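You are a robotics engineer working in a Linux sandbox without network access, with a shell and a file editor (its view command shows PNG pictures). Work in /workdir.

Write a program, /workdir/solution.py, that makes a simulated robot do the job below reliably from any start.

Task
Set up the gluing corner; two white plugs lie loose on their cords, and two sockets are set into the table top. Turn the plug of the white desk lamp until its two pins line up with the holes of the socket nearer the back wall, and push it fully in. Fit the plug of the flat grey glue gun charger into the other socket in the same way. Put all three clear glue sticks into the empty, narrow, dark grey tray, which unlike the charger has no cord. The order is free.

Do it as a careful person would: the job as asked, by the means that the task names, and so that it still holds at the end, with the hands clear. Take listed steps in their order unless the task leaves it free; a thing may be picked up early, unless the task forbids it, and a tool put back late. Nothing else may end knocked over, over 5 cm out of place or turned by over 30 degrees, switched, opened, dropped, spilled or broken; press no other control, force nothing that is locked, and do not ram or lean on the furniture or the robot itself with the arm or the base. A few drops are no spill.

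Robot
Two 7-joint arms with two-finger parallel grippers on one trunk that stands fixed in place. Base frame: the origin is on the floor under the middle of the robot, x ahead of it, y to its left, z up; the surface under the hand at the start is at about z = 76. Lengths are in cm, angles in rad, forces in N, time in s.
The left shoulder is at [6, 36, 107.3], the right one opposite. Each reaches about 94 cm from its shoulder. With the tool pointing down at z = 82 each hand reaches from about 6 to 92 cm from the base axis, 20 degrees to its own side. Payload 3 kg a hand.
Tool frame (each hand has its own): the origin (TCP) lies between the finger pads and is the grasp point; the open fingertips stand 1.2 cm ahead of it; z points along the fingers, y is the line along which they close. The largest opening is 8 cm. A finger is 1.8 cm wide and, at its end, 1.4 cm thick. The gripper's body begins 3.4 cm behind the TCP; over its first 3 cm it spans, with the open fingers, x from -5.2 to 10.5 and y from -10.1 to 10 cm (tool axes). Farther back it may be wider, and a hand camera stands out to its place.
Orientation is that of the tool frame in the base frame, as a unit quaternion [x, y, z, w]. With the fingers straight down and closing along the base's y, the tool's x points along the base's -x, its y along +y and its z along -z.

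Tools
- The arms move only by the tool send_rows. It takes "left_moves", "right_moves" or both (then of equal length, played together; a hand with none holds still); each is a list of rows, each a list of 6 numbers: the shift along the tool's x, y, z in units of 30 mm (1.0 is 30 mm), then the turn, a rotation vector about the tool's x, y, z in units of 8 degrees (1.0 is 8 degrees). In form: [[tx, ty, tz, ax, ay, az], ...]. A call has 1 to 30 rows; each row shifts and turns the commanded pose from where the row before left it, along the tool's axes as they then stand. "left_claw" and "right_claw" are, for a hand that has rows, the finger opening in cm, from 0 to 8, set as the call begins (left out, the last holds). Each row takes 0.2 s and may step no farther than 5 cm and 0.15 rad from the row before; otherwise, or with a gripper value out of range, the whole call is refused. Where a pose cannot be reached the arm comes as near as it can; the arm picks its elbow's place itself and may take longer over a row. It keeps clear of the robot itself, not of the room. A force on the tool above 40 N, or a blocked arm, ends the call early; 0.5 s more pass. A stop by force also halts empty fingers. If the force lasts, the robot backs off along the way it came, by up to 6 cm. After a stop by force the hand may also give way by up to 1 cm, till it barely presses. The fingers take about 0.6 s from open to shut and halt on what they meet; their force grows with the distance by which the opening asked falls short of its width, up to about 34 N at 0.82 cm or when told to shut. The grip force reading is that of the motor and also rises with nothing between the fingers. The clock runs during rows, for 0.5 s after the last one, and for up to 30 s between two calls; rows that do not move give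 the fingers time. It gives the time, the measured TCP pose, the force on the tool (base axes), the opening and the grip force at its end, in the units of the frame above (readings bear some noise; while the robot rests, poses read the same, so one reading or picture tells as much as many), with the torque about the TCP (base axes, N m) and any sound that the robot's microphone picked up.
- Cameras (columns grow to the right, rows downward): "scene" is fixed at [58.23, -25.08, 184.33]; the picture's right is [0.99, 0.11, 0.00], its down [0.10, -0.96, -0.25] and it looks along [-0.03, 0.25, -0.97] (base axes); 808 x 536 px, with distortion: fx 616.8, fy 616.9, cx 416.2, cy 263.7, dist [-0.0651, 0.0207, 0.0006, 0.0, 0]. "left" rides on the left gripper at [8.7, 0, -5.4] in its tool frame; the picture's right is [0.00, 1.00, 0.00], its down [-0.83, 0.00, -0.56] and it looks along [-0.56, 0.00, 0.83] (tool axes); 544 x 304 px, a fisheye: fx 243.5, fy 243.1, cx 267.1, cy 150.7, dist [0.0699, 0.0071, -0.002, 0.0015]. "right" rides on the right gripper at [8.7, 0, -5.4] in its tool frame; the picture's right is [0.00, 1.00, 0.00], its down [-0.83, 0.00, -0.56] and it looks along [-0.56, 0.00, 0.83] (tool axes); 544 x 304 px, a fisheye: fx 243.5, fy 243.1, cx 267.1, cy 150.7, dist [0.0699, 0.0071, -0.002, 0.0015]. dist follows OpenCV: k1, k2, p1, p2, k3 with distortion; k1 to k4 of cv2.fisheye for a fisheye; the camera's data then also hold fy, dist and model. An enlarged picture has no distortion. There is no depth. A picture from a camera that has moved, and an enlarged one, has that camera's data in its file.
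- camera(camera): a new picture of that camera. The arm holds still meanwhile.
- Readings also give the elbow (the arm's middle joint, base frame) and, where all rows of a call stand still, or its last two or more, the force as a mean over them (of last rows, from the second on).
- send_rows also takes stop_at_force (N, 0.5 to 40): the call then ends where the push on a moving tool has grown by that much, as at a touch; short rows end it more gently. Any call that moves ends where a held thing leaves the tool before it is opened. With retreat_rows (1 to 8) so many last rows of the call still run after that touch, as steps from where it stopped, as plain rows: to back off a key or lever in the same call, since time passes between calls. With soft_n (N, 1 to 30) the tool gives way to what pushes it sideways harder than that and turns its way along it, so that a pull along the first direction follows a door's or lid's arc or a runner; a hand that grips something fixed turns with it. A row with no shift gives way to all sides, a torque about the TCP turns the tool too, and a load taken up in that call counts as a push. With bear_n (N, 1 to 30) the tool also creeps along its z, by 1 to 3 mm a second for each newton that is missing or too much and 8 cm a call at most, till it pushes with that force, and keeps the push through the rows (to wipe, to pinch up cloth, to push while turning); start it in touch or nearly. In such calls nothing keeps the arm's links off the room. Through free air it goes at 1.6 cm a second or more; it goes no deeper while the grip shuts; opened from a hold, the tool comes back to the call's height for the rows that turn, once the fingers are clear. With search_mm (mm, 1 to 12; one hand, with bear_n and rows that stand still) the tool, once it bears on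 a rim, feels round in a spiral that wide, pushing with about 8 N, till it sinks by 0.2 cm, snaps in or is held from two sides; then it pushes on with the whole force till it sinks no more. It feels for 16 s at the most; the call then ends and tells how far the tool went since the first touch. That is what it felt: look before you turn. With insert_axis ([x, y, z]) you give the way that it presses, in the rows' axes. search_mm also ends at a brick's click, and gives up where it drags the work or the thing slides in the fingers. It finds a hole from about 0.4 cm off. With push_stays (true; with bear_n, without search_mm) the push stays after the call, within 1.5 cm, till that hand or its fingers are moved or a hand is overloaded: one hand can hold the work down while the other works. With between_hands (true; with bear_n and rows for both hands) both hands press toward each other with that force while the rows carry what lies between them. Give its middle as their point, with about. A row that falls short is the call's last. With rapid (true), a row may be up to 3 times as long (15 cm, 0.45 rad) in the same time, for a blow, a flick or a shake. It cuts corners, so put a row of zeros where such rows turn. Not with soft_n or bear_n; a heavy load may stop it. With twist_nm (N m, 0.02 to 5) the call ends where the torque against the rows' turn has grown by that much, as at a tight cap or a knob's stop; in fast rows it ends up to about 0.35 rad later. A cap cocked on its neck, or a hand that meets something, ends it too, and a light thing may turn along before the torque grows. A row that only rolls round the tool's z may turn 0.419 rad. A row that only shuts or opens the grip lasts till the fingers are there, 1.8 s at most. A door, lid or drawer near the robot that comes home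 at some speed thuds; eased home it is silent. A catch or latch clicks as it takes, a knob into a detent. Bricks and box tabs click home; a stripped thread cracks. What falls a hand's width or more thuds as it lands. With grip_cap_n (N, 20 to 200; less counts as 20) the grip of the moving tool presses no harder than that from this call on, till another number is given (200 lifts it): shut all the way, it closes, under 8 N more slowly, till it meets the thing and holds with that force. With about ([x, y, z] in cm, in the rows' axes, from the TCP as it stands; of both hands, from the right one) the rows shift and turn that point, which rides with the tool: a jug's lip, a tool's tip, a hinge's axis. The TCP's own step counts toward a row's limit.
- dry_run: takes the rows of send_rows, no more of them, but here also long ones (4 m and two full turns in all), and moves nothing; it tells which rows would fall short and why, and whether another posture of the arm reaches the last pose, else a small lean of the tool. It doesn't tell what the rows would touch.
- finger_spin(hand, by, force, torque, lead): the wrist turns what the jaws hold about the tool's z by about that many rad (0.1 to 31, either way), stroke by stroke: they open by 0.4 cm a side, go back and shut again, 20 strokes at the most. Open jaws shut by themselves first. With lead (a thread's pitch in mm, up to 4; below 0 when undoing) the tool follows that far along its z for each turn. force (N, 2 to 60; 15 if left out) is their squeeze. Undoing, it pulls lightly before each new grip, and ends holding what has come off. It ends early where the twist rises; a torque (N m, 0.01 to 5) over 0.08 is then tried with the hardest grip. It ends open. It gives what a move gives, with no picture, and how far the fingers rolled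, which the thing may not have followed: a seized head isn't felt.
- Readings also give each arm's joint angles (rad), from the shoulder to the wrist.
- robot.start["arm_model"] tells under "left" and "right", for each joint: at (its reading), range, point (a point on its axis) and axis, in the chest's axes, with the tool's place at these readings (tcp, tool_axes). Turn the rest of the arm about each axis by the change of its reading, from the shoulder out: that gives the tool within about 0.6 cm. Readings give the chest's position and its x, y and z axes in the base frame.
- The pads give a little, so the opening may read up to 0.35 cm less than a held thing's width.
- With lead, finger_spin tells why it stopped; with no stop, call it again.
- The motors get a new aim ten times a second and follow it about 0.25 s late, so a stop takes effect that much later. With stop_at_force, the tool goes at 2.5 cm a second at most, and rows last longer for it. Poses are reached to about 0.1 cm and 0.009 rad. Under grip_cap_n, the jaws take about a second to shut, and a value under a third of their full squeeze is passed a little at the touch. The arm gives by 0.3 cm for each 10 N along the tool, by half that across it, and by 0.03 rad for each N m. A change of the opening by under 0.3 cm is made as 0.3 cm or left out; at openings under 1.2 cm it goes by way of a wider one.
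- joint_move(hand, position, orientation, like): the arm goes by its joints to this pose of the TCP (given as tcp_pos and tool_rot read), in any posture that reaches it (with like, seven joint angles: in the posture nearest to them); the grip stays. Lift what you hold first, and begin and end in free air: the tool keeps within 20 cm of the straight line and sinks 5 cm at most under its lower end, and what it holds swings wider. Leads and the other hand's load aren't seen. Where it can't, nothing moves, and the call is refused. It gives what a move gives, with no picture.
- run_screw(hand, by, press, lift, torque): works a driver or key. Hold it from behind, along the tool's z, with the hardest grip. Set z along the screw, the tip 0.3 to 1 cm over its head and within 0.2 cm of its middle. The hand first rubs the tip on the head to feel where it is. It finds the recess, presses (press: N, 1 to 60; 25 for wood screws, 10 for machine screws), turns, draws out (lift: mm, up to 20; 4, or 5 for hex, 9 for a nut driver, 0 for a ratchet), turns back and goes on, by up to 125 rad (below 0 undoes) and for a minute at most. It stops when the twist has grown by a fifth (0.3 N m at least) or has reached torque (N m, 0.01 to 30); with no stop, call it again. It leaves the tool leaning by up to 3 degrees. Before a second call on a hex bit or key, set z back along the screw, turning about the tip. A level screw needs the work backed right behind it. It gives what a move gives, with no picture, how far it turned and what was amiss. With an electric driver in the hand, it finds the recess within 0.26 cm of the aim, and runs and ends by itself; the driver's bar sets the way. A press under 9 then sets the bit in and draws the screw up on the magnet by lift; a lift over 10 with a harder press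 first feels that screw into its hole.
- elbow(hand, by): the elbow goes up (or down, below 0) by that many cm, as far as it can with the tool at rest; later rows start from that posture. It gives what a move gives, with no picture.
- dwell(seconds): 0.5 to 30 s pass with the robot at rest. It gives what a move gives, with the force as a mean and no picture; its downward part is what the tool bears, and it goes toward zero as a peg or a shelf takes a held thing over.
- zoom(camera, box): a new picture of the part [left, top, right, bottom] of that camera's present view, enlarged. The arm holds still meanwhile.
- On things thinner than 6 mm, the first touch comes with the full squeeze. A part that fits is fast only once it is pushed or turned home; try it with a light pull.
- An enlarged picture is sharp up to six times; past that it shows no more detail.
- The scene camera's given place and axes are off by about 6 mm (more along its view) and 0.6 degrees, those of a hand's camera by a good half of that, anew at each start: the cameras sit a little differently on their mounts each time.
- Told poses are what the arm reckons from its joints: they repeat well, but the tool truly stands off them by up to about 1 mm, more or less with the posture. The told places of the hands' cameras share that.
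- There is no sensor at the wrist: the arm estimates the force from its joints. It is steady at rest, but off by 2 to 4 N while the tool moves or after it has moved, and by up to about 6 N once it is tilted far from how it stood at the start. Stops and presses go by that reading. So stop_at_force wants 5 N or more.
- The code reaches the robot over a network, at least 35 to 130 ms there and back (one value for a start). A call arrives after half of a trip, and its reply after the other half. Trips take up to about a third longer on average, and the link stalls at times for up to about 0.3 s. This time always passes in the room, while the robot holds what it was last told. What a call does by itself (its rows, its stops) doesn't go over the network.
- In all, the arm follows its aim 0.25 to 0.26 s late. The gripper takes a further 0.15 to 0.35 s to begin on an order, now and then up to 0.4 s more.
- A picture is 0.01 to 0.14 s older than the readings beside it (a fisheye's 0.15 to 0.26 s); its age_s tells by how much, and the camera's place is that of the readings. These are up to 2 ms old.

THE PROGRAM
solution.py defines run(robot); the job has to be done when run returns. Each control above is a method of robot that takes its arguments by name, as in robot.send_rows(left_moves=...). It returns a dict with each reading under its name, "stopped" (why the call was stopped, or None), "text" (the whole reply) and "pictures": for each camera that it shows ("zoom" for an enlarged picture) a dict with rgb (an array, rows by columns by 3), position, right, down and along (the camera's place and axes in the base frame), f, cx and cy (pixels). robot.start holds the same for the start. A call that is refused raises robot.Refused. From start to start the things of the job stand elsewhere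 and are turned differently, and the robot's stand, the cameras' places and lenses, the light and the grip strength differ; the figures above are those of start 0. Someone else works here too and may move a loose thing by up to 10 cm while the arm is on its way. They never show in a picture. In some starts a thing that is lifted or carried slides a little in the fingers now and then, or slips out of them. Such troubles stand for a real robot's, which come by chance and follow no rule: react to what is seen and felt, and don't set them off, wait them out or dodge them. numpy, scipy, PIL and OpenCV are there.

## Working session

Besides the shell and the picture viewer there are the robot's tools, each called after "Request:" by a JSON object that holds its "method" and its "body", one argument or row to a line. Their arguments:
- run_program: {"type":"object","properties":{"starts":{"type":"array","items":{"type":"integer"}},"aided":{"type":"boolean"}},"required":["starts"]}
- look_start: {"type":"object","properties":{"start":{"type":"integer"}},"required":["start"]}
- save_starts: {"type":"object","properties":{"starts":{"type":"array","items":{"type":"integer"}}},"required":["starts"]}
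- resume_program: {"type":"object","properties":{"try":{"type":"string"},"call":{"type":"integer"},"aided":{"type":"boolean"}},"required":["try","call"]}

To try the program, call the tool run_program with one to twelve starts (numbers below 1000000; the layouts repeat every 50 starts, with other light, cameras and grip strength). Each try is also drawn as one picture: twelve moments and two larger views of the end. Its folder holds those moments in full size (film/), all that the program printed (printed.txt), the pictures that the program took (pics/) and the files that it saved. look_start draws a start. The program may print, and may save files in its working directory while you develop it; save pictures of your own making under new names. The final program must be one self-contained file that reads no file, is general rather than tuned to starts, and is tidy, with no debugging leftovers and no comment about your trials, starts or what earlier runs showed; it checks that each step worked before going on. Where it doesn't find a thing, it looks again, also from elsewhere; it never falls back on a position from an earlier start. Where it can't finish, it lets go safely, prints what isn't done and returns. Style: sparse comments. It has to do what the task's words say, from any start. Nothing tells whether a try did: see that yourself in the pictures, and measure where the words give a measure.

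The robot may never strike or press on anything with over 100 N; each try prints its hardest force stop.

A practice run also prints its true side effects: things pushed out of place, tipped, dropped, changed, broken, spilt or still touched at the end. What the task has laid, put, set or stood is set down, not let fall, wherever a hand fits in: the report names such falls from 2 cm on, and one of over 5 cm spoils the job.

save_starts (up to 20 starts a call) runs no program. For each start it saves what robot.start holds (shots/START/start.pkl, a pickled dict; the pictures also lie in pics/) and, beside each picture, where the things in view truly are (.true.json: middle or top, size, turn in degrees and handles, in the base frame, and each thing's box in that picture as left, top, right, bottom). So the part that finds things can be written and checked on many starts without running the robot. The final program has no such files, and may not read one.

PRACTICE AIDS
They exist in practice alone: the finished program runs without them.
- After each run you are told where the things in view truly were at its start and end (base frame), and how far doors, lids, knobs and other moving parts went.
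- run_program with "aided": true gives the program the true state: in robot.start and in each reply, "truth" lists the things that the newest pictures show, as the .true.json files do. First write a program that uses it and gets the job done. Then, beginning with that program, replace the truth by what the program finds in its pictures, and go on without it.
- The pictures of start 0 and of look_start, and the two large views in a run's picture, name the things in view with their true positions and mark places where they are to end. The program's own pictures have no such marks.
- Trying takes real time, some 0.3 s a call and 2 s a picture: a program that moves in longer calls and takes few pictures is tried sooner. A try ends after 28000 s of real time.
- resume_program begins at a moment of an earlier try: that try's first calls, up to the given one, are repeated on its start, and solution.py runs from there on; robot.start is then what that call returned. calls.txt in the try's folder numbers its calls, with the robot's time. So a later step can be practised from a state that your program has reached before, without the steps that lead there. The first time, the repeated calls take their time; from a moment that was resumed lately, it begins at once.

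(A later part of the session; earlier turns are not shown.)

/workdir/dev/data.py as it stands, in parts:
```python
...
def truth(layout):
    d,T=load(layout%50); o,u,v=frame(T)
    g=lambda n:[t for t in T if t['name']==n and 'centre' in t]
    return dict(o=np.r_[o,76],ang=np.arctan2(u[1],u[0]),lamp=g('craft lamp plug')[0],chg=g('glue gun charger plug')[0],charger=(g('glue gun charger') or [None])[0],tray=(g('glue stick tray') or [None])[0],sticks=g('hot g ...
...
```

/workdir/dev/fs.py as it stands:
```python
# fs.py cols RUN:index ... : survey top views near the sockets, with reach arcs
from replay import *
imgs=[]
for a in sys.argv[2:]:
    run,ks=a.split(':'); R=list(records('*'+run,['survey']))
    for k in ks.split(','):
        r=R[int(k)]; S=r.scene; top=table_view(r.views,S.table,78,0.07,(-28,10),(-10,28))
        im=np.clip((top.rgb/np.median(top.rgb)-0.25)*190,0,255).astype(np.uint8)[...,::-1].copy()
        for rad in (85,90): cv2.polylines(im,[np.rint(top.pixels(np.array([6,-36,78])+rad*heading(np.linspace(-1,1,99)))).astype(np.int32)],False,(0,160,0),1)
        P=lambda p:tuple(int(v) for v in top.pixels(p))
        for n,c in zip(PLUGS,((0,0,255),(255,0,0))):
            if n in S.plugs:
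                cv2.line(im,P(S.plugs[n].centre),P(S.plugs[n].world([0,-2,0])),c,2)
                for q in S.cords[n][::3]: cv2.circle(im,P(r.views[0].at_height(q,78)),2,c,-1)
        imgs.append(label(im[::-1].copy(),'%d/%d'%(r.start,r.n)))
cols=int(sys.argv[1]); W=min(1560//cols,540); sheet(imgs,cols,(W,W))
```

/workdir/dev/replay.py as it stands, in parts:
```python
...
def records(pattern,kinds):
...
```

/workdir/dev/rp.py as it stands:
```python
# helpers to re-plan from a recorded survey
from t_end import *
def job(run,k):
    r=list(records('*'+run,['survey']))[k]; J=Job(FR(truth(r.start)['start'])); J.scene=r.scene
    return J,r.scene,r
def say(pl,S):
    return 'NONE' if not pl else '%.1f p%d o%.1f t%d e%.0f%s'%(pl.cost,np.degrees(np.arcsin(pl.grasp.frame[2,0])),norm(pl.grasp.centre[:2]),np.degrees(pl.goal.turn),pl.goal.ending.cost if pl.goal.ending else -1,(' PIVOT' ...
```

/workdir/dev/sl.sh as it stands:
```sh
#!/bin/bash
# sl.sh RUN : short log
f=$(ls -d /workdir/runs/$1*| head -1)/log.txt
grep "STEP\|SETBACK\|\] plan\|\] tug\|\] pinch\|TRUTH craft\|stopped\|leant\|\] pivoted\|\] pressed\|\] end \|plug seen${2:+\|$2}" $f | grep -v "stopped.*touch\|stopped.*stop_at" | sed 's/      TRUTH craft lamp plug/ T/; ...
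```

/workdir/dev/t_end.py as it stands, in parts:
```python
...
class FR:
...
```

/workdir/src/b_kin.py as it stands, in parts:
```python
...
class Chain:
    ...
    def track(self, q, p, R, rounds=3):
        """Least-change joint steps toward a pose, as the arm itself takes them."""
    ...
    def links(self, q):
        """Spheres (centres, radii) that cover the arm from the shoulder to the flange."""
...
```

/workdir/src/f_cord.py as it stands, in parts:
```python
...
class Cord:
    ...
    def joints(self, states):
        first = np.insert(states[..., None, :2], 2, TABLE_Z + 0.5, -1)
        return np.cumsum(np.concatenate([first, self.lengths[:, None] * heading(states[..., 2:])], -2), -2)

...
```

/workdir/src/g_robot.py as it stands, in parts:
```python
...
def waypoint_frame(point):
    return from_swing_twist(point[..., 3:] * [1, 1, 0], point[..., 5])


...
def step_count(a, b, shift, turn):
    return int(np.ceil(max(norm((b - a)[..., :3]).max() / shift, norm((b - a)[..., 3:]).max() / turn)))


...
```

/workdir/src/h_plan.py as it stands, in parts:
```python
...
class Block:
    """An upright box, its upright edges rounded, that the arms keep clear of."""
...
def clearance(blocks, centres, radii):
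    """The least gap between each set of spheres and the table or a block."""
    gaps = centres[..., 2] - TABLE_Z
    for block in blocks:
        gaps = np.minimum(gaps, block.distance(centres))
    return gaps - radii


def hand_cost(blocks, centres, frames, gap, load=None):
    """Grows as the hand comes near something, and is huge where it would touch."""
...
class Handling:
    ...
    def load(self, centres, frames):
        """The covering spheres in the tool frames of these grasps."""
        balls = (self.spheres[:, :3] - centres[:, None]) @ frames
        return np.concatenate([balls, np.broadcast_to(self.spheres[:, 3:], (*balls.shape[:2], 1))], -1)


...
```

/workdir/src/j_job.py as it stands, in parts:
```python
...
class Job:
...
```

View /workdir/dev/a.png

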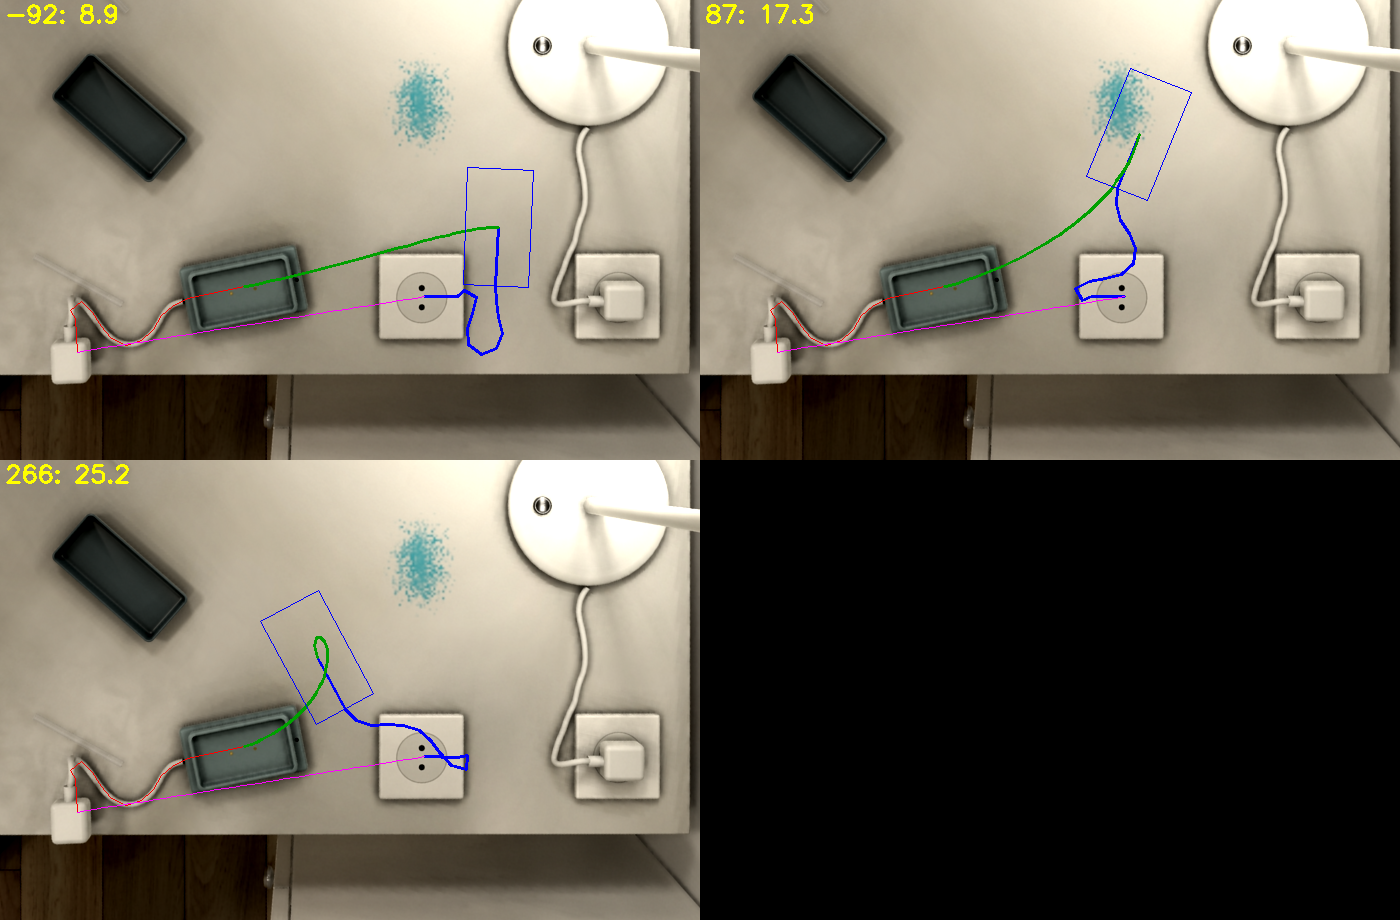

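```bash
cd /workdir && dev/sl.sh 041_start356 '\] plugs' | sed -n 1,32p; cd dev; python3 fs.py 4 041_start356:0,1,2,3 041_start393:0,1,2,4,5,6 041_start370:0,1
```

```text
[17] plugs (((-23.00 10.00) 0.99 -10.20 0.20 23.50 18.50) ((-8.00 3.00) 0.79 -13.70 -14.90 20.00 18.00))
[17]  T err [0.08 0.14 0.04] z 77.80 yaw err 179.87 tilt 35.86 true 34
[17] STEP charger
[17] plan 0.63 grasp [0.00 0.00 0.70] 0.00 skew 0.00 goal [-19.50 -0.00 1.20] turn 25.93
[19] plug seen [0.08 0.10 0.10] 0.54 5.15
[19] plan 0.19 grasp [0.00 0.00 0.70] 0.00 skew 0.00 goal [-19.50 -0.00 1.20] turn 25.83
[42] end 1.83 [6.11 0.81 4.95] True
[53] plugs (((-20.00 0.00) 1.00 -10.90 100.00 22.50 18.50) ((-6.00 2.00) 0.69 -1.00 -15.70 20.00 18.00) ((6.00 20.00) 0.
[53]  T err [-0.00 0.17 0.11] z 77.60 yaw err -178.89 tilt 37.17 true 45
[53] STEP lamp
[53] plan 3.06 grasp [0.00 0.60 0.55] 25.00 skew 0.00 goal [0.00 0.00 1.20] turn 94.69
[55] plug seen [-0.07 -0.23 -0.26] 0.37 37.02
[55]  T err [-0.06 -0.09 -0.15] z 77.60 yaw err 179.30 tilt 37.02 true 45
[55] plan 1.79 grasp [0.00 0.60 0.55] 25.00 skew 0.00 goal [0.00 0.00 1.20] turn 95.50
[58] SETBACK the plug is not squarely in the fingers
[70] plugs (((-20.00 0.00) 1.00 -10.10 100.00 22.00 18.50))
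[77] plugs (((-20.00 0.00) 1.00 -12.50 100.00 19.50 14.00) ((-25.00 3.00) 0.60 -48.20 -25.90 21.50 19.50) ((-26.00 -2.00
[82] plugs (((-20.00 0.00) 1.00 -12.50 100.00 21.50 19.50) ((-26.00 33.00) 0.60 -25.50 -47.00 18.50 17.00) ((-5.00 -0.00
[89] plugs (((-20.00 0.00) 1.00 -12.50 100.00 21.50 19.50) ((-9.00 28.00) 0.57 -22.00 -22.00 4.50 5.00))
[97] plugs (((-20.00 0.00) 1.00 -6.40 100.00 21.50 18.00) ((-7.00 18.00) 0.62 -20.70 -20.70 12.50 17.00) ((-5.00 -3.00) 
[97] STEP lamp
[99] plug seen [-0.23 1.23 0.14] 0.23 8.96
[99]  T err [9.39 14.04 0.44] z 77.90 yaw err -33.49 tilt 8.96 true 57
[99] SETBACK the plug is not where it was
[108] plugs (((-20.00 0.00) 1.00 -10.40 100.00 22.00 18.50) ((6.00 21.00) 0.56 -22.20 -22.20 5.00 18.50))
[113] plugs (((-20.00 0.00) 1.00 -12.50 100.00 19.50 14.00) ((-25.00 3.00) 0.58 -48.30 -25.60 12.50 14.00) ((-25.00 -2.0
[119] plugs (((-20.00 0.00) 1.00 -12.50 100.00 21.50 18.00))
[126] plugs (((-20.00 0.00) 1.00 -12.50 100.00 23.00 19.50) ((-10.00 28.00) 0.62 -20.80 -20.80 7.00 7.00))
[126] STEP lamp
[128] plug seen [-1.78 -2.20 0.10] 0.23 15.38
[128]  T err [11.76 19.80 0.41] z 77.90 yaw err -67.52 tilt 15.38 true 57
[128] SETBACK the plug is not where it was
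```

View /workdir/dev/a.png

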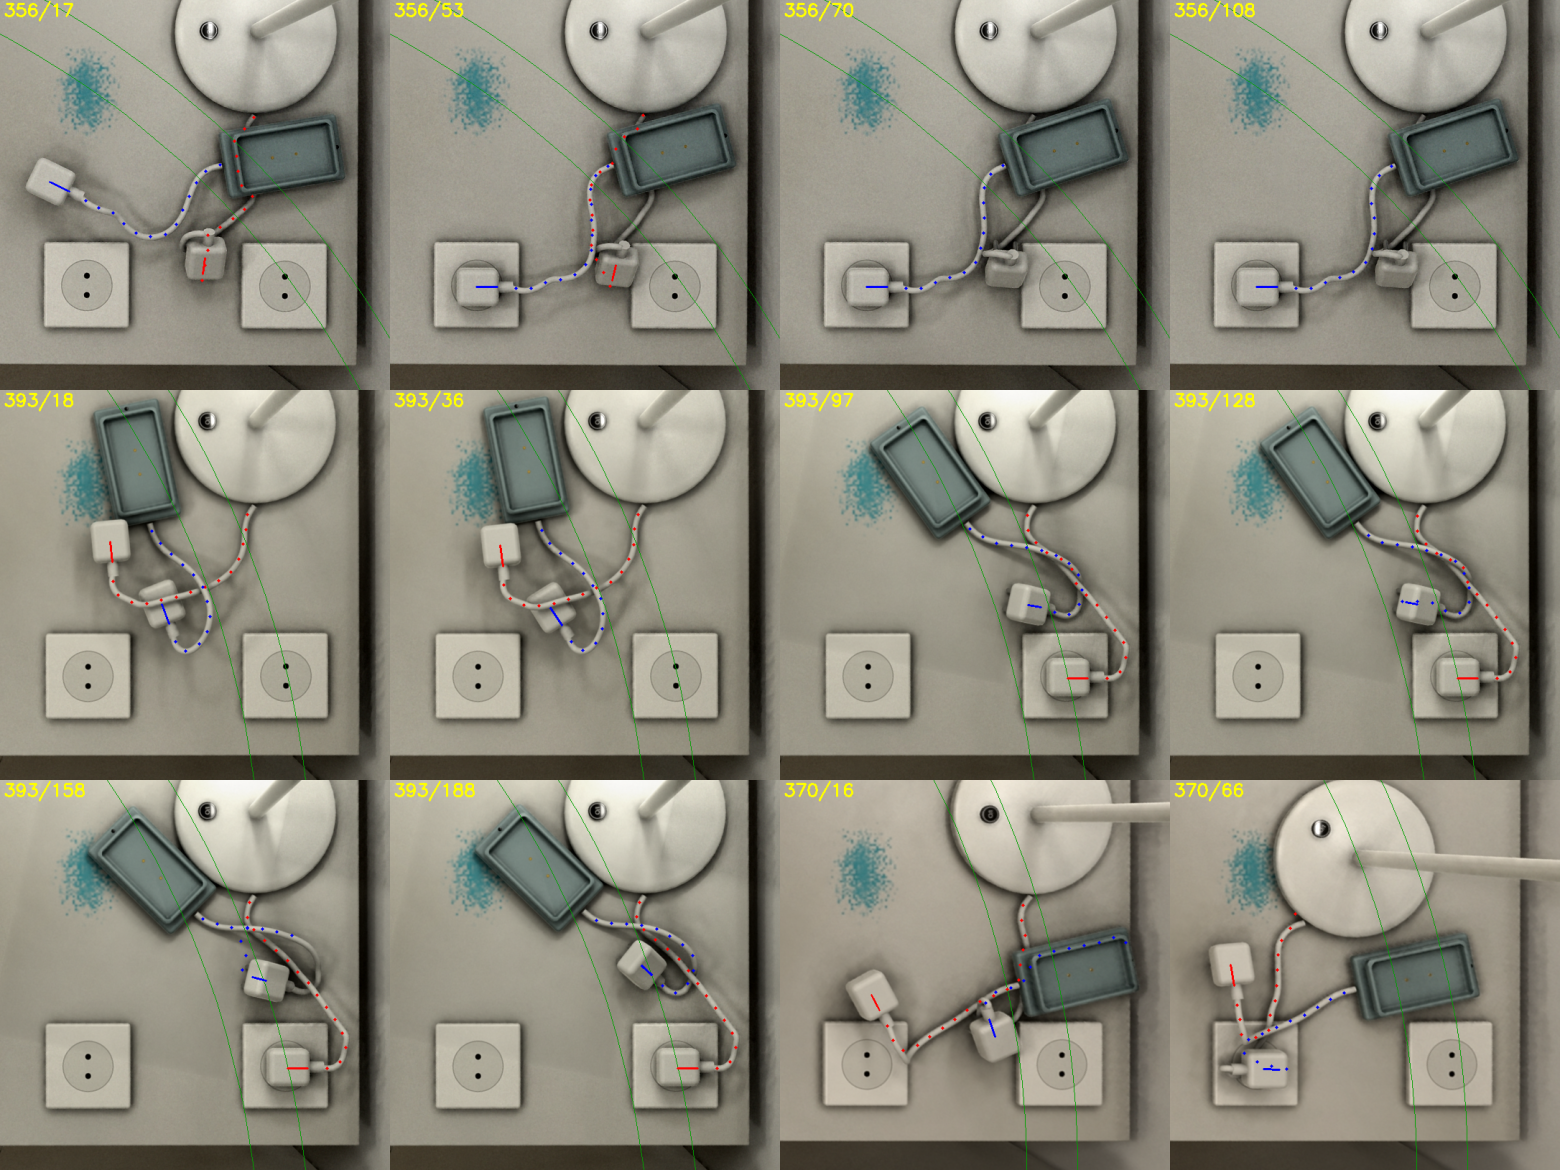

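```bash
cd /workdir/dev && cat > t7.py <<'E'
from rp import *
r=list(records(sys.argv[1],['carry']))[int(sys.argv[2])]; J=Job(FR(truth(r.start)['start'])); ch=J.rig.arms[0].chain
blocks=[]
for p,h,ro in r.blocks: b=Block(p,-h,h,ro); blocks.append(b)
q=r.joints[None]; print(r.path)
for a,b in zip(r.path[:-1],r.path[1:]):
    for p in np.linspace(a,b,step_count(a,b,4,.22)+1)[1:]:
        F=waypoint_frame(p[None]); q,e=ch.track(q,p[None,:3],F)
        print(p,q[0],'miss %.2f hand %.1f arm %.1f'%(e[0],hand_cost(blocks,p[None,:3],F,4.8,r.load[None])[0],clearance(blocks,*ch.links(q)).min()))
E
python3 t7.py 040_start305 0; cat ../src/e_find.py | sed -n 1,260p
```

```text
[[ 85.53 -12.45  79.32  -0.09  -0.41   2.37]
 [ 85.53 -12.45  80.5   -0.09  -0.41   2.37]
 [ 84.47 -13.51  80.5   -0.09  -0.41   2.37]
 [ 83.41 -14.57  80.5   -0.09  -0.41   2.37]
 [ 83.41 -14.57  79.15  -0.09  -0.41   2.37]]
[ 85.53 -12.45  80.5   -0.09  -0.41   2.37] [ 0.16  1.14  0.24  1.08 -0.69  0.64  1.49] miss 0.00 hand 0.0 arm 9.3
[ 84.47 -13.51  80.5   -0.09  -0.41   2.37] [ 0.14  1.09  0.23  1.18 -0.7   0.6   1.52] miss 0.00 hand 0.0 arm 8.9
[ 83.41 -14.57  80.5   -0.09  -0.41   2.37] [ 0.12  1.04  0.22  1.28 -0.72  0.55  1.54] miss 0.00 hand 0.0 arm 8.6
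[ 83.41 -14.57  79.15  -0.09  -0.41   2.37] [ 0.13  1.06  0.21  1.26 -0.73  0.54  1.55] miss 0.00 hand 54.5 arm 7.3
# ---------------------------------------------------------------- finding things

SOCKET_SPACING = 19.5
PLATE_HALF = np.array([4.2, 4.2])
PLATE_Z = TABLE_Z + 0.9
HOLES = np.array([[0, -0.95, 0], [0, 0.95, 0]])
TRAY_HALF = np.array([6.5, 3.0, 0.9])
CHARGER_HALF = np.array([5.9, 3.3, 1.05])
CHARGER_RIMS = [((5.9, 3.3), -1.0), ((5.9, 3.3), 0.1), ((4.9, 2.85), 1.05), ((4.55, 2.5), 1.05)]
STICK_HALF, STICK_RADIUS = 5.0, 0.35
# Edges of a finger's black pad, y counted from its gripping face.
PAD_EDGES = np.array([[[0.88, 0.1, 0.93], [0.88, 0.93, 0.93]], [[0.88, 0.93, 0.73], [0.88, 0.93, -0.58]],
                      [[-0.88, 0.1, -0.58], [-0.88, 0.8, -0.58]], [[0.88, 0.8, -0.58], [-0.88, 0.8, -0.58]]])


class Pose:
    def __init__(self, centre, frame, score=0.0):
        self.centre, self.frame, self.score = np.array(centre, float), frame, score

    def world(self, local):
        return self.centre + np.asarray(local, float) @ self.frame.T

    def carrying(self, other):
        return Pose(self.world(other.centre), self.frame @ other.frame, other.score)

    def inverse(self):
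        return Pose(self.local(np.zeros(3)), self.frame.T, self.score)

    def raised(self, height):
        return Pose(self.centre + height * UP, self.frame, self.score)

    def local(self, points):
        return (np.asarray(points, float) - self.centre) @ self.frame

    @property
    def tilt(self):
        return np.arccos(np.clip(self.frame[2, 2], -1, 1))


def rectangle(half, spacing, trim=0.0):
    """Points round a level rectangle, with their outward normals."""
    points, normals = [], []
    for axis, sign in itertools.product((0, 1), (-1, 1)):
        length = half[1 - axis] - trim
        for t in np.linspace(-length, length, int(2 * length / spacing) + 2):
            normals.append(sign * np.eye(3)[axis])
            points.append(normals[-1] * half[axis] + t * np.eye(3)[1 - axis])
    return np.array(points), np.array(normals)


def outline_maps(top, outline, angles, blur, floor, image=None):
    """For each angle, how clearly a light (above 0) or dark shape lies round each pixel."""
    gy, gx = np.gradient(top.blurred(blur, image))
    level = np.hypot(gx, gy) + floor * top.step / blur
    points, normals = outline
    reach = int(norm(points).max() / top.step) + 2
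    maps = []
    for angle in angles:
        turn = yawed(angle - top.angle)
        at = np.rint(points @ turn.T / top.step).astype(int) + reach
        total = 0
        for slope, share in zip((gx, gy), (normals @ turn.T).T):
            kernel = np.zeros((2 * reach + 1,) * 2, np.float32)
            np.add.at(kernel, (at[:, 1], at[:, 0]), -share / len(points))
            total = total + cv2.filter2D(slope / level, -1, kernel, borderType=cv2.BORDER_CONSTANT)
        maps.append(total)
    return np.array(maps)


def filled_maps(top, half, angles, image):
    """For each angle, the mean of an image over an oblong round each pixel."""
    reach = int(norm(half[:2]) / top.step) + 1
    y, x = np.mgrid[-reach:reach + 1, -reach:reach + 1] * top.step
    kernels = [(np.abs(np.dstack([x, y]) @ yawed(angle - top.angle)[:2, :2]) < half[:2]).all(2) for angle in angles]
    return np.array([cv2.filter2D(image.astype(np.float32), -1, kernel / kernel.sum()) for kernel in kernels])


def peaks(top, maps, angles, apart, count):
    """The best places of a stack of score maps, as level poses."""
    best, found = maps.max(0) * top.seen, []
    for _ in range(count):
        row, column = np.unravel_index(best.argmax(), best.shape)
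        if best[row, column] <= 0:
            break
        angle = angles[maps[:, row, column].argmax()]
        found.append(Pose(top.world([column, row]), yawed(angle), best[row, column]))
        cv2.circle(best, (int(column), int(row)), int(apart / top.step), 0, -1)
    return found


def table_candidates(views):
    """Likely places of the pair of sockets, as poses at the far one with x toward the wall."""
    top = TopView(views, [0, 0, PLATE_Z], 0.0, (25, 115), (-105, 75), 0.3)
    angles = np.radians(np.arange(-80, 81, 2.5))
    maps = np.maximum(outline_maps(top, rectangle(PLATE_HALF, top.step, 0.4), angles, 0.3, 0.01), 0)
    maps += np.clip(top.blurred(2.0) - top.blurred(0.7), 0, 0.05) * 3 * (maps > 0.15)
    for k, angle in enumerate(angles):
        shift = heading(angle)[1::-1] * SOCKET_SPACING / top.step
        near = ndimage.shift(maps[k], np.rint(shift), order=0)
        maps[k] = np.sqrt(maps[k] * near)
    return peaks(top, maps, angles, 5.0, 4)


def fit_socket(view, guess, reach):
    """Refines a socket's place by its plate, its ring and its holes."""
    edge_map = EdgeMap(view, guess.centre, 6.5 + reach)
    points, normals = rectangle(PLATE_HALF - 0.05, 0.8, 0.8)
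    points[:, 2] = -0.1
    round_ = heading(np.linspace(0, 2 * np.pi, 16, endpoint=False))
    points = np.concatenate([points, 2.5 * round_, *(hole + 0.28 * round_ for hole in HOLES)])
    tangents = np.cross(UP, np.concatenate([normals, round_, round_, round_]))
    dark = cv2.GaussianBlur(edge_map.grey, (0, 0), 0.7 / edge_map.step)
    dark -= cv2.GaussianBlur(edge_map.grey, (0, 0), 0.15 / edge_map.step)

    def score(x, slack):
        turn, centre = inv(guess.frame @ yawed(x[:, 2])), guess.centre + x[:, None] * [1, 1, 0]
        holes = sample(dark, edge_map.project(centre + HOLES @ turn))
        outline = edge_map.support(centre + points @ turn, tangents @ turn, slack)
        return outline.mean(1) + 0.3 * np.tanh(holes).mean(1)

    line = np.arange(-reach, reach + 0.01, 0.2)
    x = np.array(list(itertools.product(line, line, (-0.04, 0, 0.04))))
    x = x[np.argsort(-score(x, 0.2))[:3]]
    x, _ = climb(lambda x: score(x, 0.1), x, [0.08, 0.08, 0.02])
    x, value = climb(lambda x: score(x, 0), x[:1], [0.03, 0.03, 0.01])
    return Pose(guess.centre + x[0] * [1, 1, 0], guess.frame @ yawed(x[0, 2]), value[0])


def table_view(views, table, z, step, along=(-74, 9), across=(-14, 64)):
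    return TopView(views, [*table.centre[:2], z], bearing(table.frame[:, 0]), along, across, step)


def box_candidates(top, free):
    """Dark, bluish oblongs like the tray and the charger, each with how dark it is inside."""
    angles = np.radians(np.arange(0, 180, 3.0))
    half = (TRAY_HALF + CHARGER_HALF) / 2
    grey, blue = (image - np.median(image[free & top.seen]) for image in (top.grey, top.blurred(0.2, top.blue)))
    tinted = np.clip(blue / 0.05, 0, 1) * np.clip((0.4 - blue) / 0.1, 0, 1)
    maps = -outline_maps(top, rectangle(half, top.step, 0.4), angles, 0.4, 0.06, grey - 3 * np.clip(blue, -0.05, 0.15))
    maps *= filled_maps(top, half - 0.8, angles, tinted) * free
    inside, outside = (rectangle(half + grow, 0.5)[0] for grow in (-1.2, 2.5))
    found = [box for box in peaks(top, maps, angles, 3.0, 5) if box.score > 0.3]
    for box in found:
        box.dark = (np.percentile(sample(grey, top.pixels(box.world(outside))), 65)
                    - np.percentile(sample(grey, top.pixels(box.world(inside))), 30))
    return found


def spot(view, points, size):
    """How much darker than its surroundings the darkest of these places is."""
    blur = size / view.pixel(points.reshape(-1, 3)[0])
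    px = view.project(points)
    return (sample(view.log_grey(3 * blur), px) - sample(view.log_grey(blur), px)).max(-1)


def lamp_candidates(top):
    """The lamp's round foot, x toward its key."""
    round_ = heading(np.linspace(0, 2 * np.pi, 200, endpoint=False))
    maps = outline_maps(top, (7.6 * round_, round_), [0], 0.35, 0.015)
    dark = top.blurred(1.5) - top.blurred(0.5)
    lamps = peaks(top, maps, [0.0], 4.0, 1)
    for lamp in lamps:
        key = np.max([sample(dark, top.pixels(lamp.world(r * round_))) for r in (4.5, 5, 5.5)], 0).argmax()
        lamp.centre, lamp.frame = lamp.centre - 2 * UP, yawed(bearing(round_[key]))
    return lamps


def fit_level(score, guess, reach):
    """Refines a level pose by a score of (centres, frames, slack)."""
    def value(slack):
        return lambda x: score(guess.centre + x[:, None, :3], inv(guess.frame @ yawed(x[:, 3])), slack)

    along, across = (np.arange(-far, far + 0.01, 0.25) for far in reach)
    x = np.array(list(itertools.product(along, across, [0], (-0.06, -0.03, 0, 0.03, 0.06))))
    x = x[np.argsort(-value(0.25)(x))[:6]]
    x, _ = climb(value(0.12), x, [0.12, 0.12, 0, 0.015])
    x, values = climb(value(0), x[:3], [0.05, 0.05, 0, 0.008])
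    return Pose(guess.centre + x[0, :3], guess.frame @ yawed(x[0, 3]), values[0])


def fit_tray(view, guess, reach):
    """Refines the tray's pose; the score is the share of its outline that parts dark from light."""
    points, normals = rectangle(TRAY_HALF, 0.4, 0.6)
    walls_in_sight = dot(guess.local(view.position) - points, normals) > 0
    points[:, 2] = np.where(walls_in_sight, -1, 1) * TRAY_HALF[2]
    grey = view.log_grey(0.06 / view.pixel(guess.centre))

    def score(centres, turns, slack):
        outer, inner = (sample(grey, view.project(centres + (points + at * normals) @ turns))
                        for at in (0.2 + slack, -0.2 - slack))
        return np.clip((outer - inner) / 0.4, 0, 1).mean(1)

    return fit_level(score, guess, reach)


def fit_charger(view, guess):
    """The charger's pose, x toward its cord: the end without the dot. Its two brass contacts score."""
    edge_map = EdgeMap(view, guess.centre, 9.0)
    parts = [rectangle(half, 0.7, 0.6) for half, _ in CHARGER_RIMS]
    points = np.concatenate([part[0] + z * UP for part, (_, z) in zip(parts, CHARGER_RIMS)])
    tangents = np.cross(UP, np.concatenate([part[1] for part in parts]))
    charger = fit_level(lambda centres, turns, slack:
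                        edge_map.support(centres + points @ turns, tangents @ turns, slack).mean(1), guess, (1, 1))
    top = TopView([view], charger.centre, bearing(charger.frame[:, 0]), (-4, 4), (-2, 2), 0.05)
    brass = top.blurred(0.4, top.blue) - top.blurred(0.08, top.blue)
    contacts = np.minimum(brass[20:60, 36:76], 0.06) + np.minimum(brass[20:60, 84:124], 0.06)
    evidence = max(contacts.max() - 3 * np.percentile(np.abs(brass), 85), 0) / 0.12
    near = np.array(list(itertools.product(np.arange(5.1, 5.9, 0.1), np.arange(-0.4, 0.5, 0.1), [0.1])))
    front, back = (spot(view, charger.world(near * [side, 1, 1]), 0.1) for side in (1, -1))
    return Pose(charger.centre, charger.frame @ yawed(np.pi * (front > back)), charger.score + 0.6 * evidence)


# The ways a plug can lie, as its pitch and its roll about the cord.
PLUG_LIES = ([(pitch, 0) for pitch in (-0.75, -0.4, 0, 0.45)]
             + [(0, roll) for roll in (-1.57, -1.05, -0.55, 0.55, 1.05, 1.57, np.pi)])


def plug_candidates(top, free, count):
    angles = np.radians(np.arange(0, 180, 10.0))
    maps = np.maximum(*(outline_maps(top, rectangle(half, top.step, 0.4), angles, 0.2, 0.004) - rarity
                        for half, rarity in ((PLUG_HALF, 0), (PLUG_HALF[::-1], 0.08))))
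    rough = np.abs(top.blurred(0.1) - top.blurred(0.3))
    maps -= np.minimum(8 * top.blurred(0.6, rough), 0.2)
    grey, blue = (top.blurred(0.6, image) - np.median(image[free]) for image in (top.grey, top.blue))
    return peaks(top, maps * (free & (grey > -0.3) & (np.abs(blue) < 0.055)), angles, 3.0, count)


def fit_plug(view, guess, reach, scene, known=None):
    """Finds the pose of a loose plug near a point, upright or fallen.

    A known turn counts where the picture hides the cord's sleeve."""
    edge_map, floor = EdgeMap(view, guess, 4.8 + reach), scene.floor
    for socket in scene.sockets.values():
        edge_map.discount(socket.world(rectangle(PLATE_HALF, 0.2)[0]))

    def pose(x):
        frames = yawed(x[:, 2]) @ rot(x[:, 3:4] * [1, 0, 0]) @ rot(x[:, 4:5] * [0, 1, 0])
        points, height = guess + x[:, :2] @ edge_map.axes[:2], rest_height(frames) + x[:, 5]
        return view.at_height(points, floor(view.at_height(points, TABLE_Z + 0.4 + height)) + height), frames

    def score(shape, slack):
        return lambda x: (shape.match(edge_map, *pose(x), slack) - 0.06 * x[:, 3] ** 2
                          - np.minimum(0.15 * x[:, 4] ** 2, 0.04) - 0.015 * np.log1p((x[:, 5] / 0.25) ** 2)
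                          - (0 if known is None else 0.12 * (np.cos(x[:, 2] - known) < 0.7)))

    line = np.arange(-reach, reach + 0.01, 0.4)
    yaws = np.arange(24) * np.pi / 12
    starts = []
    for lie, quarter in itertools.product(PLUG_LIES, np.split(yaws, 4)):
        x = np.array([(a, b, yaw, *lie, 0) for a in line for b in line for yaw in quarter])
        starts.append(x[score(ROUGH_PLUG, 0.4)(x).argmax()])
    x, _ = climb(score(ROUGH_PLUG, 0.25), starts, [0.2, 0.2, 0.1, 0.2, 0.12, 0.1], 5, 30)
    x, _ = climb(score(ROUGH_PLUG, 0.15), x[:14], [0.1, 0.1, 0.06, 0.1, 0.08, 0.15], 5)
    x, _ = climb(score(FINE_PLUG, 0.08), x[:7], [0.06, 0.06, 0.04, 0.08, 0.08, 0.3], 8)
    x, values = climb(score(FINE_PLUG, 0), x[:3], [0.02, 0.02, 0.015, 0.03, 0.03, 0.15], 8)
    centres, frames = pose(x)
    return Pose(centres[0], frames[0], values[0])


def fit_plugged(view, socket):
```

```bash
cd /workdir/dev && python3 t7.py 040_start305 1 | tail -22; sed -n 260,312p ../src/e_find.py; sed -n 1,165p ../src/d_fit.py
```

```text
[[ 84.08 -13.76  82.29   0.22  -0.03  -0.62]
 [ 84.08 -13.76  82.5    0.22  -0.03  -0.62]
 [ 88.47 -14.89  82.5    0.14  -0.32  -1.87]
 [ 92.86 -16.02  82.5    0.05  -0.61  -3.11]
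 [ 92.86 -16.02  78.3    0.05  -0.61  -3.11]]
[ 84.08 -13.76  82.5    0.22  -0.03  -0.62] [ 0.07  1.23  0.37  0.81 -0.15  1.06 -2.27] miss 0.00 hand 0.0 arm 11.0
[ 84.81 -13.95  82.5    0.21  -0.08  -0.83] [ 0.08  1.22  0.33  0.83 -0.14  1.   -2.06] miss 0.00 hand 0.0 arm 11.0
[ 85.54 -14.14  82.5    0.19  -0.13  -1.04] [ 0.1   1.21  0.28  0.86 -0.12  0.93 -1.86] miss 0.00 hand 0.0 arm 11.0
[ 86.27 -14.33  82.5    0.18  -0.17  -1.24] [ 0.12  1.2   0.24  0.87 -0.1   0.87 -1.65] miss 0.00 hand 0.0 arm 10.9
[ 87.01 -14.51  82.5    0.16  -0.22  -1.45] [ 0.14  1.2   0.19  0.88 -0.08  0.82 -1.45] miss 0.00 hand 0.0 arm 10.9
[ 87.74 -14.7   82.5    0.15  -0.27  -1.66] [ 0.17  1.2   0.14  0.89 -0.06  0.76 -1.24] miss 0.00 hand 0.0 arm 10.9
[ 88.47 -14.89  82.5    0.14  -0.32  -1.87] [ 0.19  1.2   0.09  0.89 -0.04  0.71 -1.04] miss 0.00 hand 0.0 arm 10.7
[ 89.2  -15.08  82.5    0.12  -0.37  -2.07] [ 0.22  1.21  0.04  0.89 -0.01  0.65 -0.83] miss 0.00 hand 0.0 arm 10.4
[ 89.93 -15.27  82.5    0.11  -0.42  -2.28] [ 0.25  1.23 -0.01  0.88  0.02  0.6  -0.63] miss 0.00 hand 0.0 arm 10.1
[ 90.66 -15.46  82.5    0.09  -0.47  -2.49] [ 0.27  1.25 -0.06  0.86  0.05  0.56 -0.42] miss 0.00 hand 0.0 arm 9.8
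[ 91.4  -15.64  82.5    0.08  -0.52  -2.69] [ 0.3   1.28 -0.12  0.83  0.09  0.52 -0.22] miss 0.00 hand 0.0 arm 9.4
[ 92.13 -15.83  82.5    0.06  -0.57  -2.9 ] [ 0.32  1.31 -0.18  0.8   0.12  0.48 -0.01] miss 0.00 hand 0.0 arm 9.1
[ 92.86 -16.02  82.5    0.05  -0.61  -3.11] [ 0.34  1.36 -0.24  0.74  0.16  0.45  0.2 ] miss 0.00 hand 0.0 arm 8.8
[ 92.86 -16.02  80.4    0.05  -0.61  -3.11] [ 0.33  1.44 -0.24  0.64  0.15  0.47  0.22] miss 0.00 hand 0.5 arm 7.6
[ 92.86 -16.02  78.3    0.05  -0.61  -3.11] [ 0.31  1.56 -0.25  0.47  0.16  0.52  0.24] miss 0.20 hand 102.1 arm 5.6
def fit_plugged(view, socket):
    """The pose of a plug whose pins are in a socket's holes, however deep."""
    edge_map = EdgeMap(view, socket.centre + 2 * UP, 5.5)

    def pose(x):
        return socket.world(SEATED + x[:, :3]), socket.frame @ yawed(x[:, 3])

    def score(slack):
        return lambda x: (FINE_PLUG.match(edge_map, *pose(x), slack, PLATE_Z + 0.1) - 0.3 * norm(x[:, :2]) ** 2
                          - np.abs(x[:, 2] - np.clip(x[:, 2], -0.1, PIN_LENGTH)) - np.cos(x[:, 3]) ** 2)

    x = [(0, 0, height, turn) for height in (0, 0.5, 1.0, 1.5) for turn in (np.pi / 2, -np.pi / 2)]
    x, _ = climb(score(0.12), x, [0.12, 0.12, 0.15, 0.02])
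    x, values = climb(score(0), x[:4], [0.04, 0.04, 0.08, 0.01], 8)
    centres, frames = pose(x)
    return Pose(centres[0], frames[0], values[0])


def fit_held_plug(view, tool, guess, floor=-np.inf, felt=None):
    """A plug's pose in the tool frame; the pads leave it free only in their own plane.

    Seen from above, the outline tells little of its pitch: that comes from the guess, or from
    where the pins were felt along the x of a pose."""
    edge_map = EdgeMap(view, tool.world(guess.centre), 4.6, 0.35)
    pinched = guess.frame[:, np.abs(guess.frame[1]).argmax()]
    flush = rot(np.cross(pinched, [0, np.sign(pinched[1]), 0])) @ guess.frame
    from_above = unit(tool.carrying(guess).local(view.position))[2] > 0.8

    def pose(x):
        return guess.centre * [1, 0, 1] + x[:, :3], rot(x[:, 3:]) @ flush

    def score(shape, slack):
        def value(x):
            centres, frames = pose(x)
            doubt = np.log1p((x / [1.5, 0.2, 1.5, 0.06, 0.12 if from_above and not felt else 0.7, 0.06]) ** 2).sum(1)
            if felt:
                doubt += (felt.local(tool.world(centres + frames @ PIN_ENDS))[:, 0] / 0.25) ** 2
            return shape.match(edge_map, tool.world(centres), tool.frame @ frames, slack, floor) - 0.03 * doubt
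        return value

    line = np.arange(-1.5, 1.51, 0.15)
    pitches = np.radians(np.arange(-40, 41, 5))
    x = np.array(list(itertools.product(line, [0], line, [0], pitches, [0])))
    values = score(ROUGH_PLUG, 0.15)(x).reshape(-1, len(pitches))
    x = x.reshape(-1, len(pitches), 6)[values.argmax(0), np.arange(len(pitches))]
    x, _ = climb(score(FINE_PLUG, 0.08), x, [0.08, 0.05, 0.08, 0.03, 0.04, 0.03], 9)
    x, values = climb(score(FINE_PLUG, 0), x[:6], [0.03, 0.02, 0.03, 0.005, 0.02, 0.005], 12, 60, 0.8)
    centres, frames = pose(x)
    return Pose(centres[0], frames[0], values[0])


def faint_marks(top, free):
    """Fine detail of the plain surface, and a mask of where the surface is plain."""
# ---------------------------------------------------------------- outline fitting

class EdgeMap:
    """The sharp edges that a picture shows round one place, sorted by direction."""

    BINS = 16

    def __init__(self, view, centre, radius, unseen=0.0):
        self.eye = view.position
        along = unit(centre - self.eye)
        right = unit(np.cross(view.axes[1], along))
        self.axes = np.array([right, np.cross(along, right), along])
        pixel = view.pixel(centre)
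        self.step = max(0.7 * pixel, radius / 150)
        self.half = int(radius / self.step)
        self.focal = norm(centre - self.eye) / self.step
        line = np.arange(-self.half, self.half + 1) * self.step
        px = view.project(centre + line[None, :, None] * right + line[:, None, None] * self.axes[1])
        self.seen = ((px > 3) & (px < view.size - 4)).all(-1)
        self.grey = sample(view.log_grey(0.4 * self.step / pixel), px)
        self.width = max(1.0, 1.1 * pixel / self.step)
        fine, wide = (np.abs([cv2.filter2D(self.grey, -1, self.kernel(k, s * self.width))
                              for k in range(self.BINS)]) for s in (1, 2.2))
        response = np.maximum(fine - 0.8 * wide, 0)
        reach = np.ones((2 * int(2 * self.width) + 1,) * 2)
        noise = np.median(np.abs(fine - wide)[:, self.seen])
        level = cv2.dilate(response.max(0), reach) + 3 * noise + 0.0005
        self.sharp = np.where(self.seen, (response / level) ** 2, np.float32(unseen))
        self.spreads = {}

    def kernel(self, k, width):
        angle = np.pi * k / self.BINS
        y, x = np.mgrid[-12:13, -12:13]
        across, along = x * np.cos(angle) + y * np.sin(angle), y * np.cos(angle) - x * np.sin(angle)
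        kernel = across * np.exp(-0.5 * (across / width) ** 2 - 0.5 * (along / 3.5) ** 2)
        return (kernel / (kernel * across).sum()).astype(np.float32)

    def discount(self, points):
        """Lets the edges through these points, which belong to something else, count for little."""
        mask = np.zeros(self.seen.shape, np.uint8)
        for column, row in np.clip(self.project(points), -99, 9999):
            cv2.circle(mask, (int(column), int(row)), int(0.35 / self.step), 1, -1)
        self.sharp = np.where(mask, np.minimum(self.sharp, 0.2), self.sharp)

    def spread(self, slack):
        if slack not in self.spreads:
            maps = self.sharp
            n = int(slack / self.step)
            if n:
                bowl = -0.7 * (np.arange(-n, n + 1) / (n + 0.5)) ** 2
                maps = ndimage.grey_dilation(maps, structure=bowl[None, None])
                maps = ndimage.grey_dilation(maps, structure=bowl[None, :, None])
            self.spreads[slack] = maps
        return self.spreads[slack]

    def project(self, points):
        local = (points - self.eye) @ self.axes.T
        return local[..., :2] / local[..., 2:] * self.focal + self.half

    def support(self, points, tangents, slack):
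        """How well an edge runs through each point along its tangent, from 0 to 1."""
        px = self.project(points)
        way = self.project(points + 0.05 * tangents) - px
        k = np.rint(np.arctan2(way[..., 0], -way[..., 1]) / np.pi * self.BINS).astype(int) % self.BINS
        maps = self.spread(slack)
        px = np.clip(px, 0, 2 * self.half)
        px[..., 1] += k * maps.shape[1]
        return sample(maps.reshape(-1, maps.shape[2]), px)


def climb(score, starts, spread, rounds=6, tries=40, shrink=0.7):
    """Improves each start by a narrowing random search; returns them, best first, with scores."""
    random = np.random.default_rng(0)
    best = np.array(starts, float, ndmin=2)
    count, size = best.shape
    steps = np.tile(np.diag(np.broadcast_to(spread, size).astype(float)), (count, 1, 1))
    mean, rows, elite = best.copy(), np.arange(count), max(tries // 6, 3)
    for _ in range(rounds):
        trials = mean[:, None] + random.standard_normal((count, tries, steps.shape[1])) @ steps
        trials[:, 0], trials[:, 1] = best, mean
        values = score(trials.reshape(-1, size)).reshape(count, tries)
        order = np.argsort(-values, axis=1)[:, :elite]
        chosen = trials[rows[:, None], order]
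        moved = (chosen - mean[:, None]) * 0.5 / np.sqrt(elite)
        steps = np.linalg.qr(np.concatenate([steps * shrink, moved], 1), mode="r")
        best, mean, top = chosen[:, 0], chosen.mean(1), values[rows, order[:, 0]]
    order = np.argsort(-top)
    return best[order], top[order]


PLUG_HALF = np.array([1.8, 2.0, 1.2])
PLUG_ROUND, PIN_RADIUS = 0.62, 0.21
PIN_LENGTH, PIN_TIPS = 1.9, np.array([[-0.95, 0, -3.1], [0.95, 0, -3.1]])
PIN_ENDS = np.array([0, 0, -2.9])
SEATED = np.array([0, 0, PLUG_HALF[2]])
SLEEVE_END, SLEEVE_RADIUS = np.array([0, -3.35, 0.15]), 0.55


def box_edges(half, counts):
    """Points on a box's edges, each with its direction, outward diagonal and share of length."""
    rows = []
    for axis, count in enumerate(counts):
        for signs in itertools.product((-1, 1), repeat=2):
            out = np.insert(np.array(signs, float), axis, 0)
            way = np.eye(3)[axis]
            for t in (np.arange(count) + 0.5) / count * 2 - 1:
                rows.append([*(out + t * way) * half, *way, *out, 2 * half[axis] / count])
    rows = np.array(rows)
    return rows[:, :3], rows[:, 3:6], rows[:, 6:9], rows[:, 9]


class PlugShape:
    """Outline of a plug: a rounded box with pins toward -z and the cord's sleeve toward -y."""

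    def __init__(self, density):
        core = PLUG_HALF - PLUG_ROUND
        points, ways, outs, lengths = box_edges(core, (density, density, density // 2))
        rows = [(*point, *way, length, PLUG_ROUND) for point, way, length in zip(points, ways, lengths)]
        corners = np.repeat(list(itertools.product((-1, 1), repeat=3)), 3, 0)
        rows += [(*corner * core, *unit(corner * (1 + np.eye(3)[k % 3])), 0.25, PLUG_ROUND)
                 for k, corner in enumerate(corners)]
        self.outs = np.concatenate([outs, corners])
        self.domed = np.arange(len(rows)) >= len(outs)
        count = density // 2 + 1
        for side in (-1, 1):
            rows += [(0, y, SLEEVE_END[2], 0, side, 0, 2.2 / count, SLEEVE_RADIUS) for y in np.linspace(-2.2, -3.2, count)]
            rows += [(x, 0, z, 0, 0, side, 1.6 / count, PIN_RADIUS)
                     for x in PIN_TIPS[:, 0] for z in np.linspace(-1.45, -2.75, count)]
        rows += [(*(tip + PIN_RADIUS * UP), 0, 0, -1, 0.8, PIN_RADIUS) for tip in PIN_TIPS]
        self.domed = np.r_[self.domed, np.arange(len(self.outs), len(rows)) >= len(rows) - 2]
        rows = np.array(rows)
        self.points, self.ways, self.lengths, self.radii = rows[:, :3], rows[:, 3:6], rows[:, 6], rows[:, 7:]

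    def outline(self, eye):
        """Outline points, their weights and their tangents, for eyes given in the plug's frame."""
        sight = unit(eye[:, None] - self.points)
        normal, n = np.cross(self.ways, sight), len(self.outs)
        weight = norm(normal) * self.lengths
        normal = unit(normal)
        normal[:, self.domed] = np.cross(sight[:, self.domed], normal[:, self.domed])
        normal[:, :n] *= np.sign(dot(normal[:, :n], self.outs))[..., None]
        weight[:, :n] *= (normal[:, :n] * self.outs).min(-1) > -1e-6
        points = self.points + self.radii * normal
        planes = (np.multiply.outer((-1, 1), PLUG_HALF - 0.06)[:, None, None] - points[:, n:]) / (sight[:, n:] + 1e-9)
        weight[:, n:] *= np.maximum(planes.min(0).max(-1), 0) > planes.max(0).min(-1)
        return points, weight, np.cross(normal, sight)

    def match(self, edge_map, centres, frames, slack, floor=-np.inf):
        """How well a picture's edges follow the outline above a floor, for each pose."""
        points, weight, tangents = self.outline(turned(inv(frames), edge_map.eye - centres))
        points = points @ inv(frames) + centres[:, None]
        weight *= points[..., 2] > floor
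        return (edge_map.support(points, tangents @ inv(frames), slack) * weight).sum(1) / (weight.sum(1) + 1)


ROUGH_PLUG, FINE_PLUG = PlugShape(4), PlugShape(8)


def rest_height(frames):
    """Height of a plug's middle over the level surface that it rests on."""
    up = frames[..., 2, :]
    body = np.abs(up) @ (PLUG_HALF - PLUG_ROUND) + PLUG_ROUND
    return np.maximum(np.maximum(body, (-up @ PIN_TIPS.T).max(-1)), SLEEVE_RADIUS - up @ SLEEVE_END)
```

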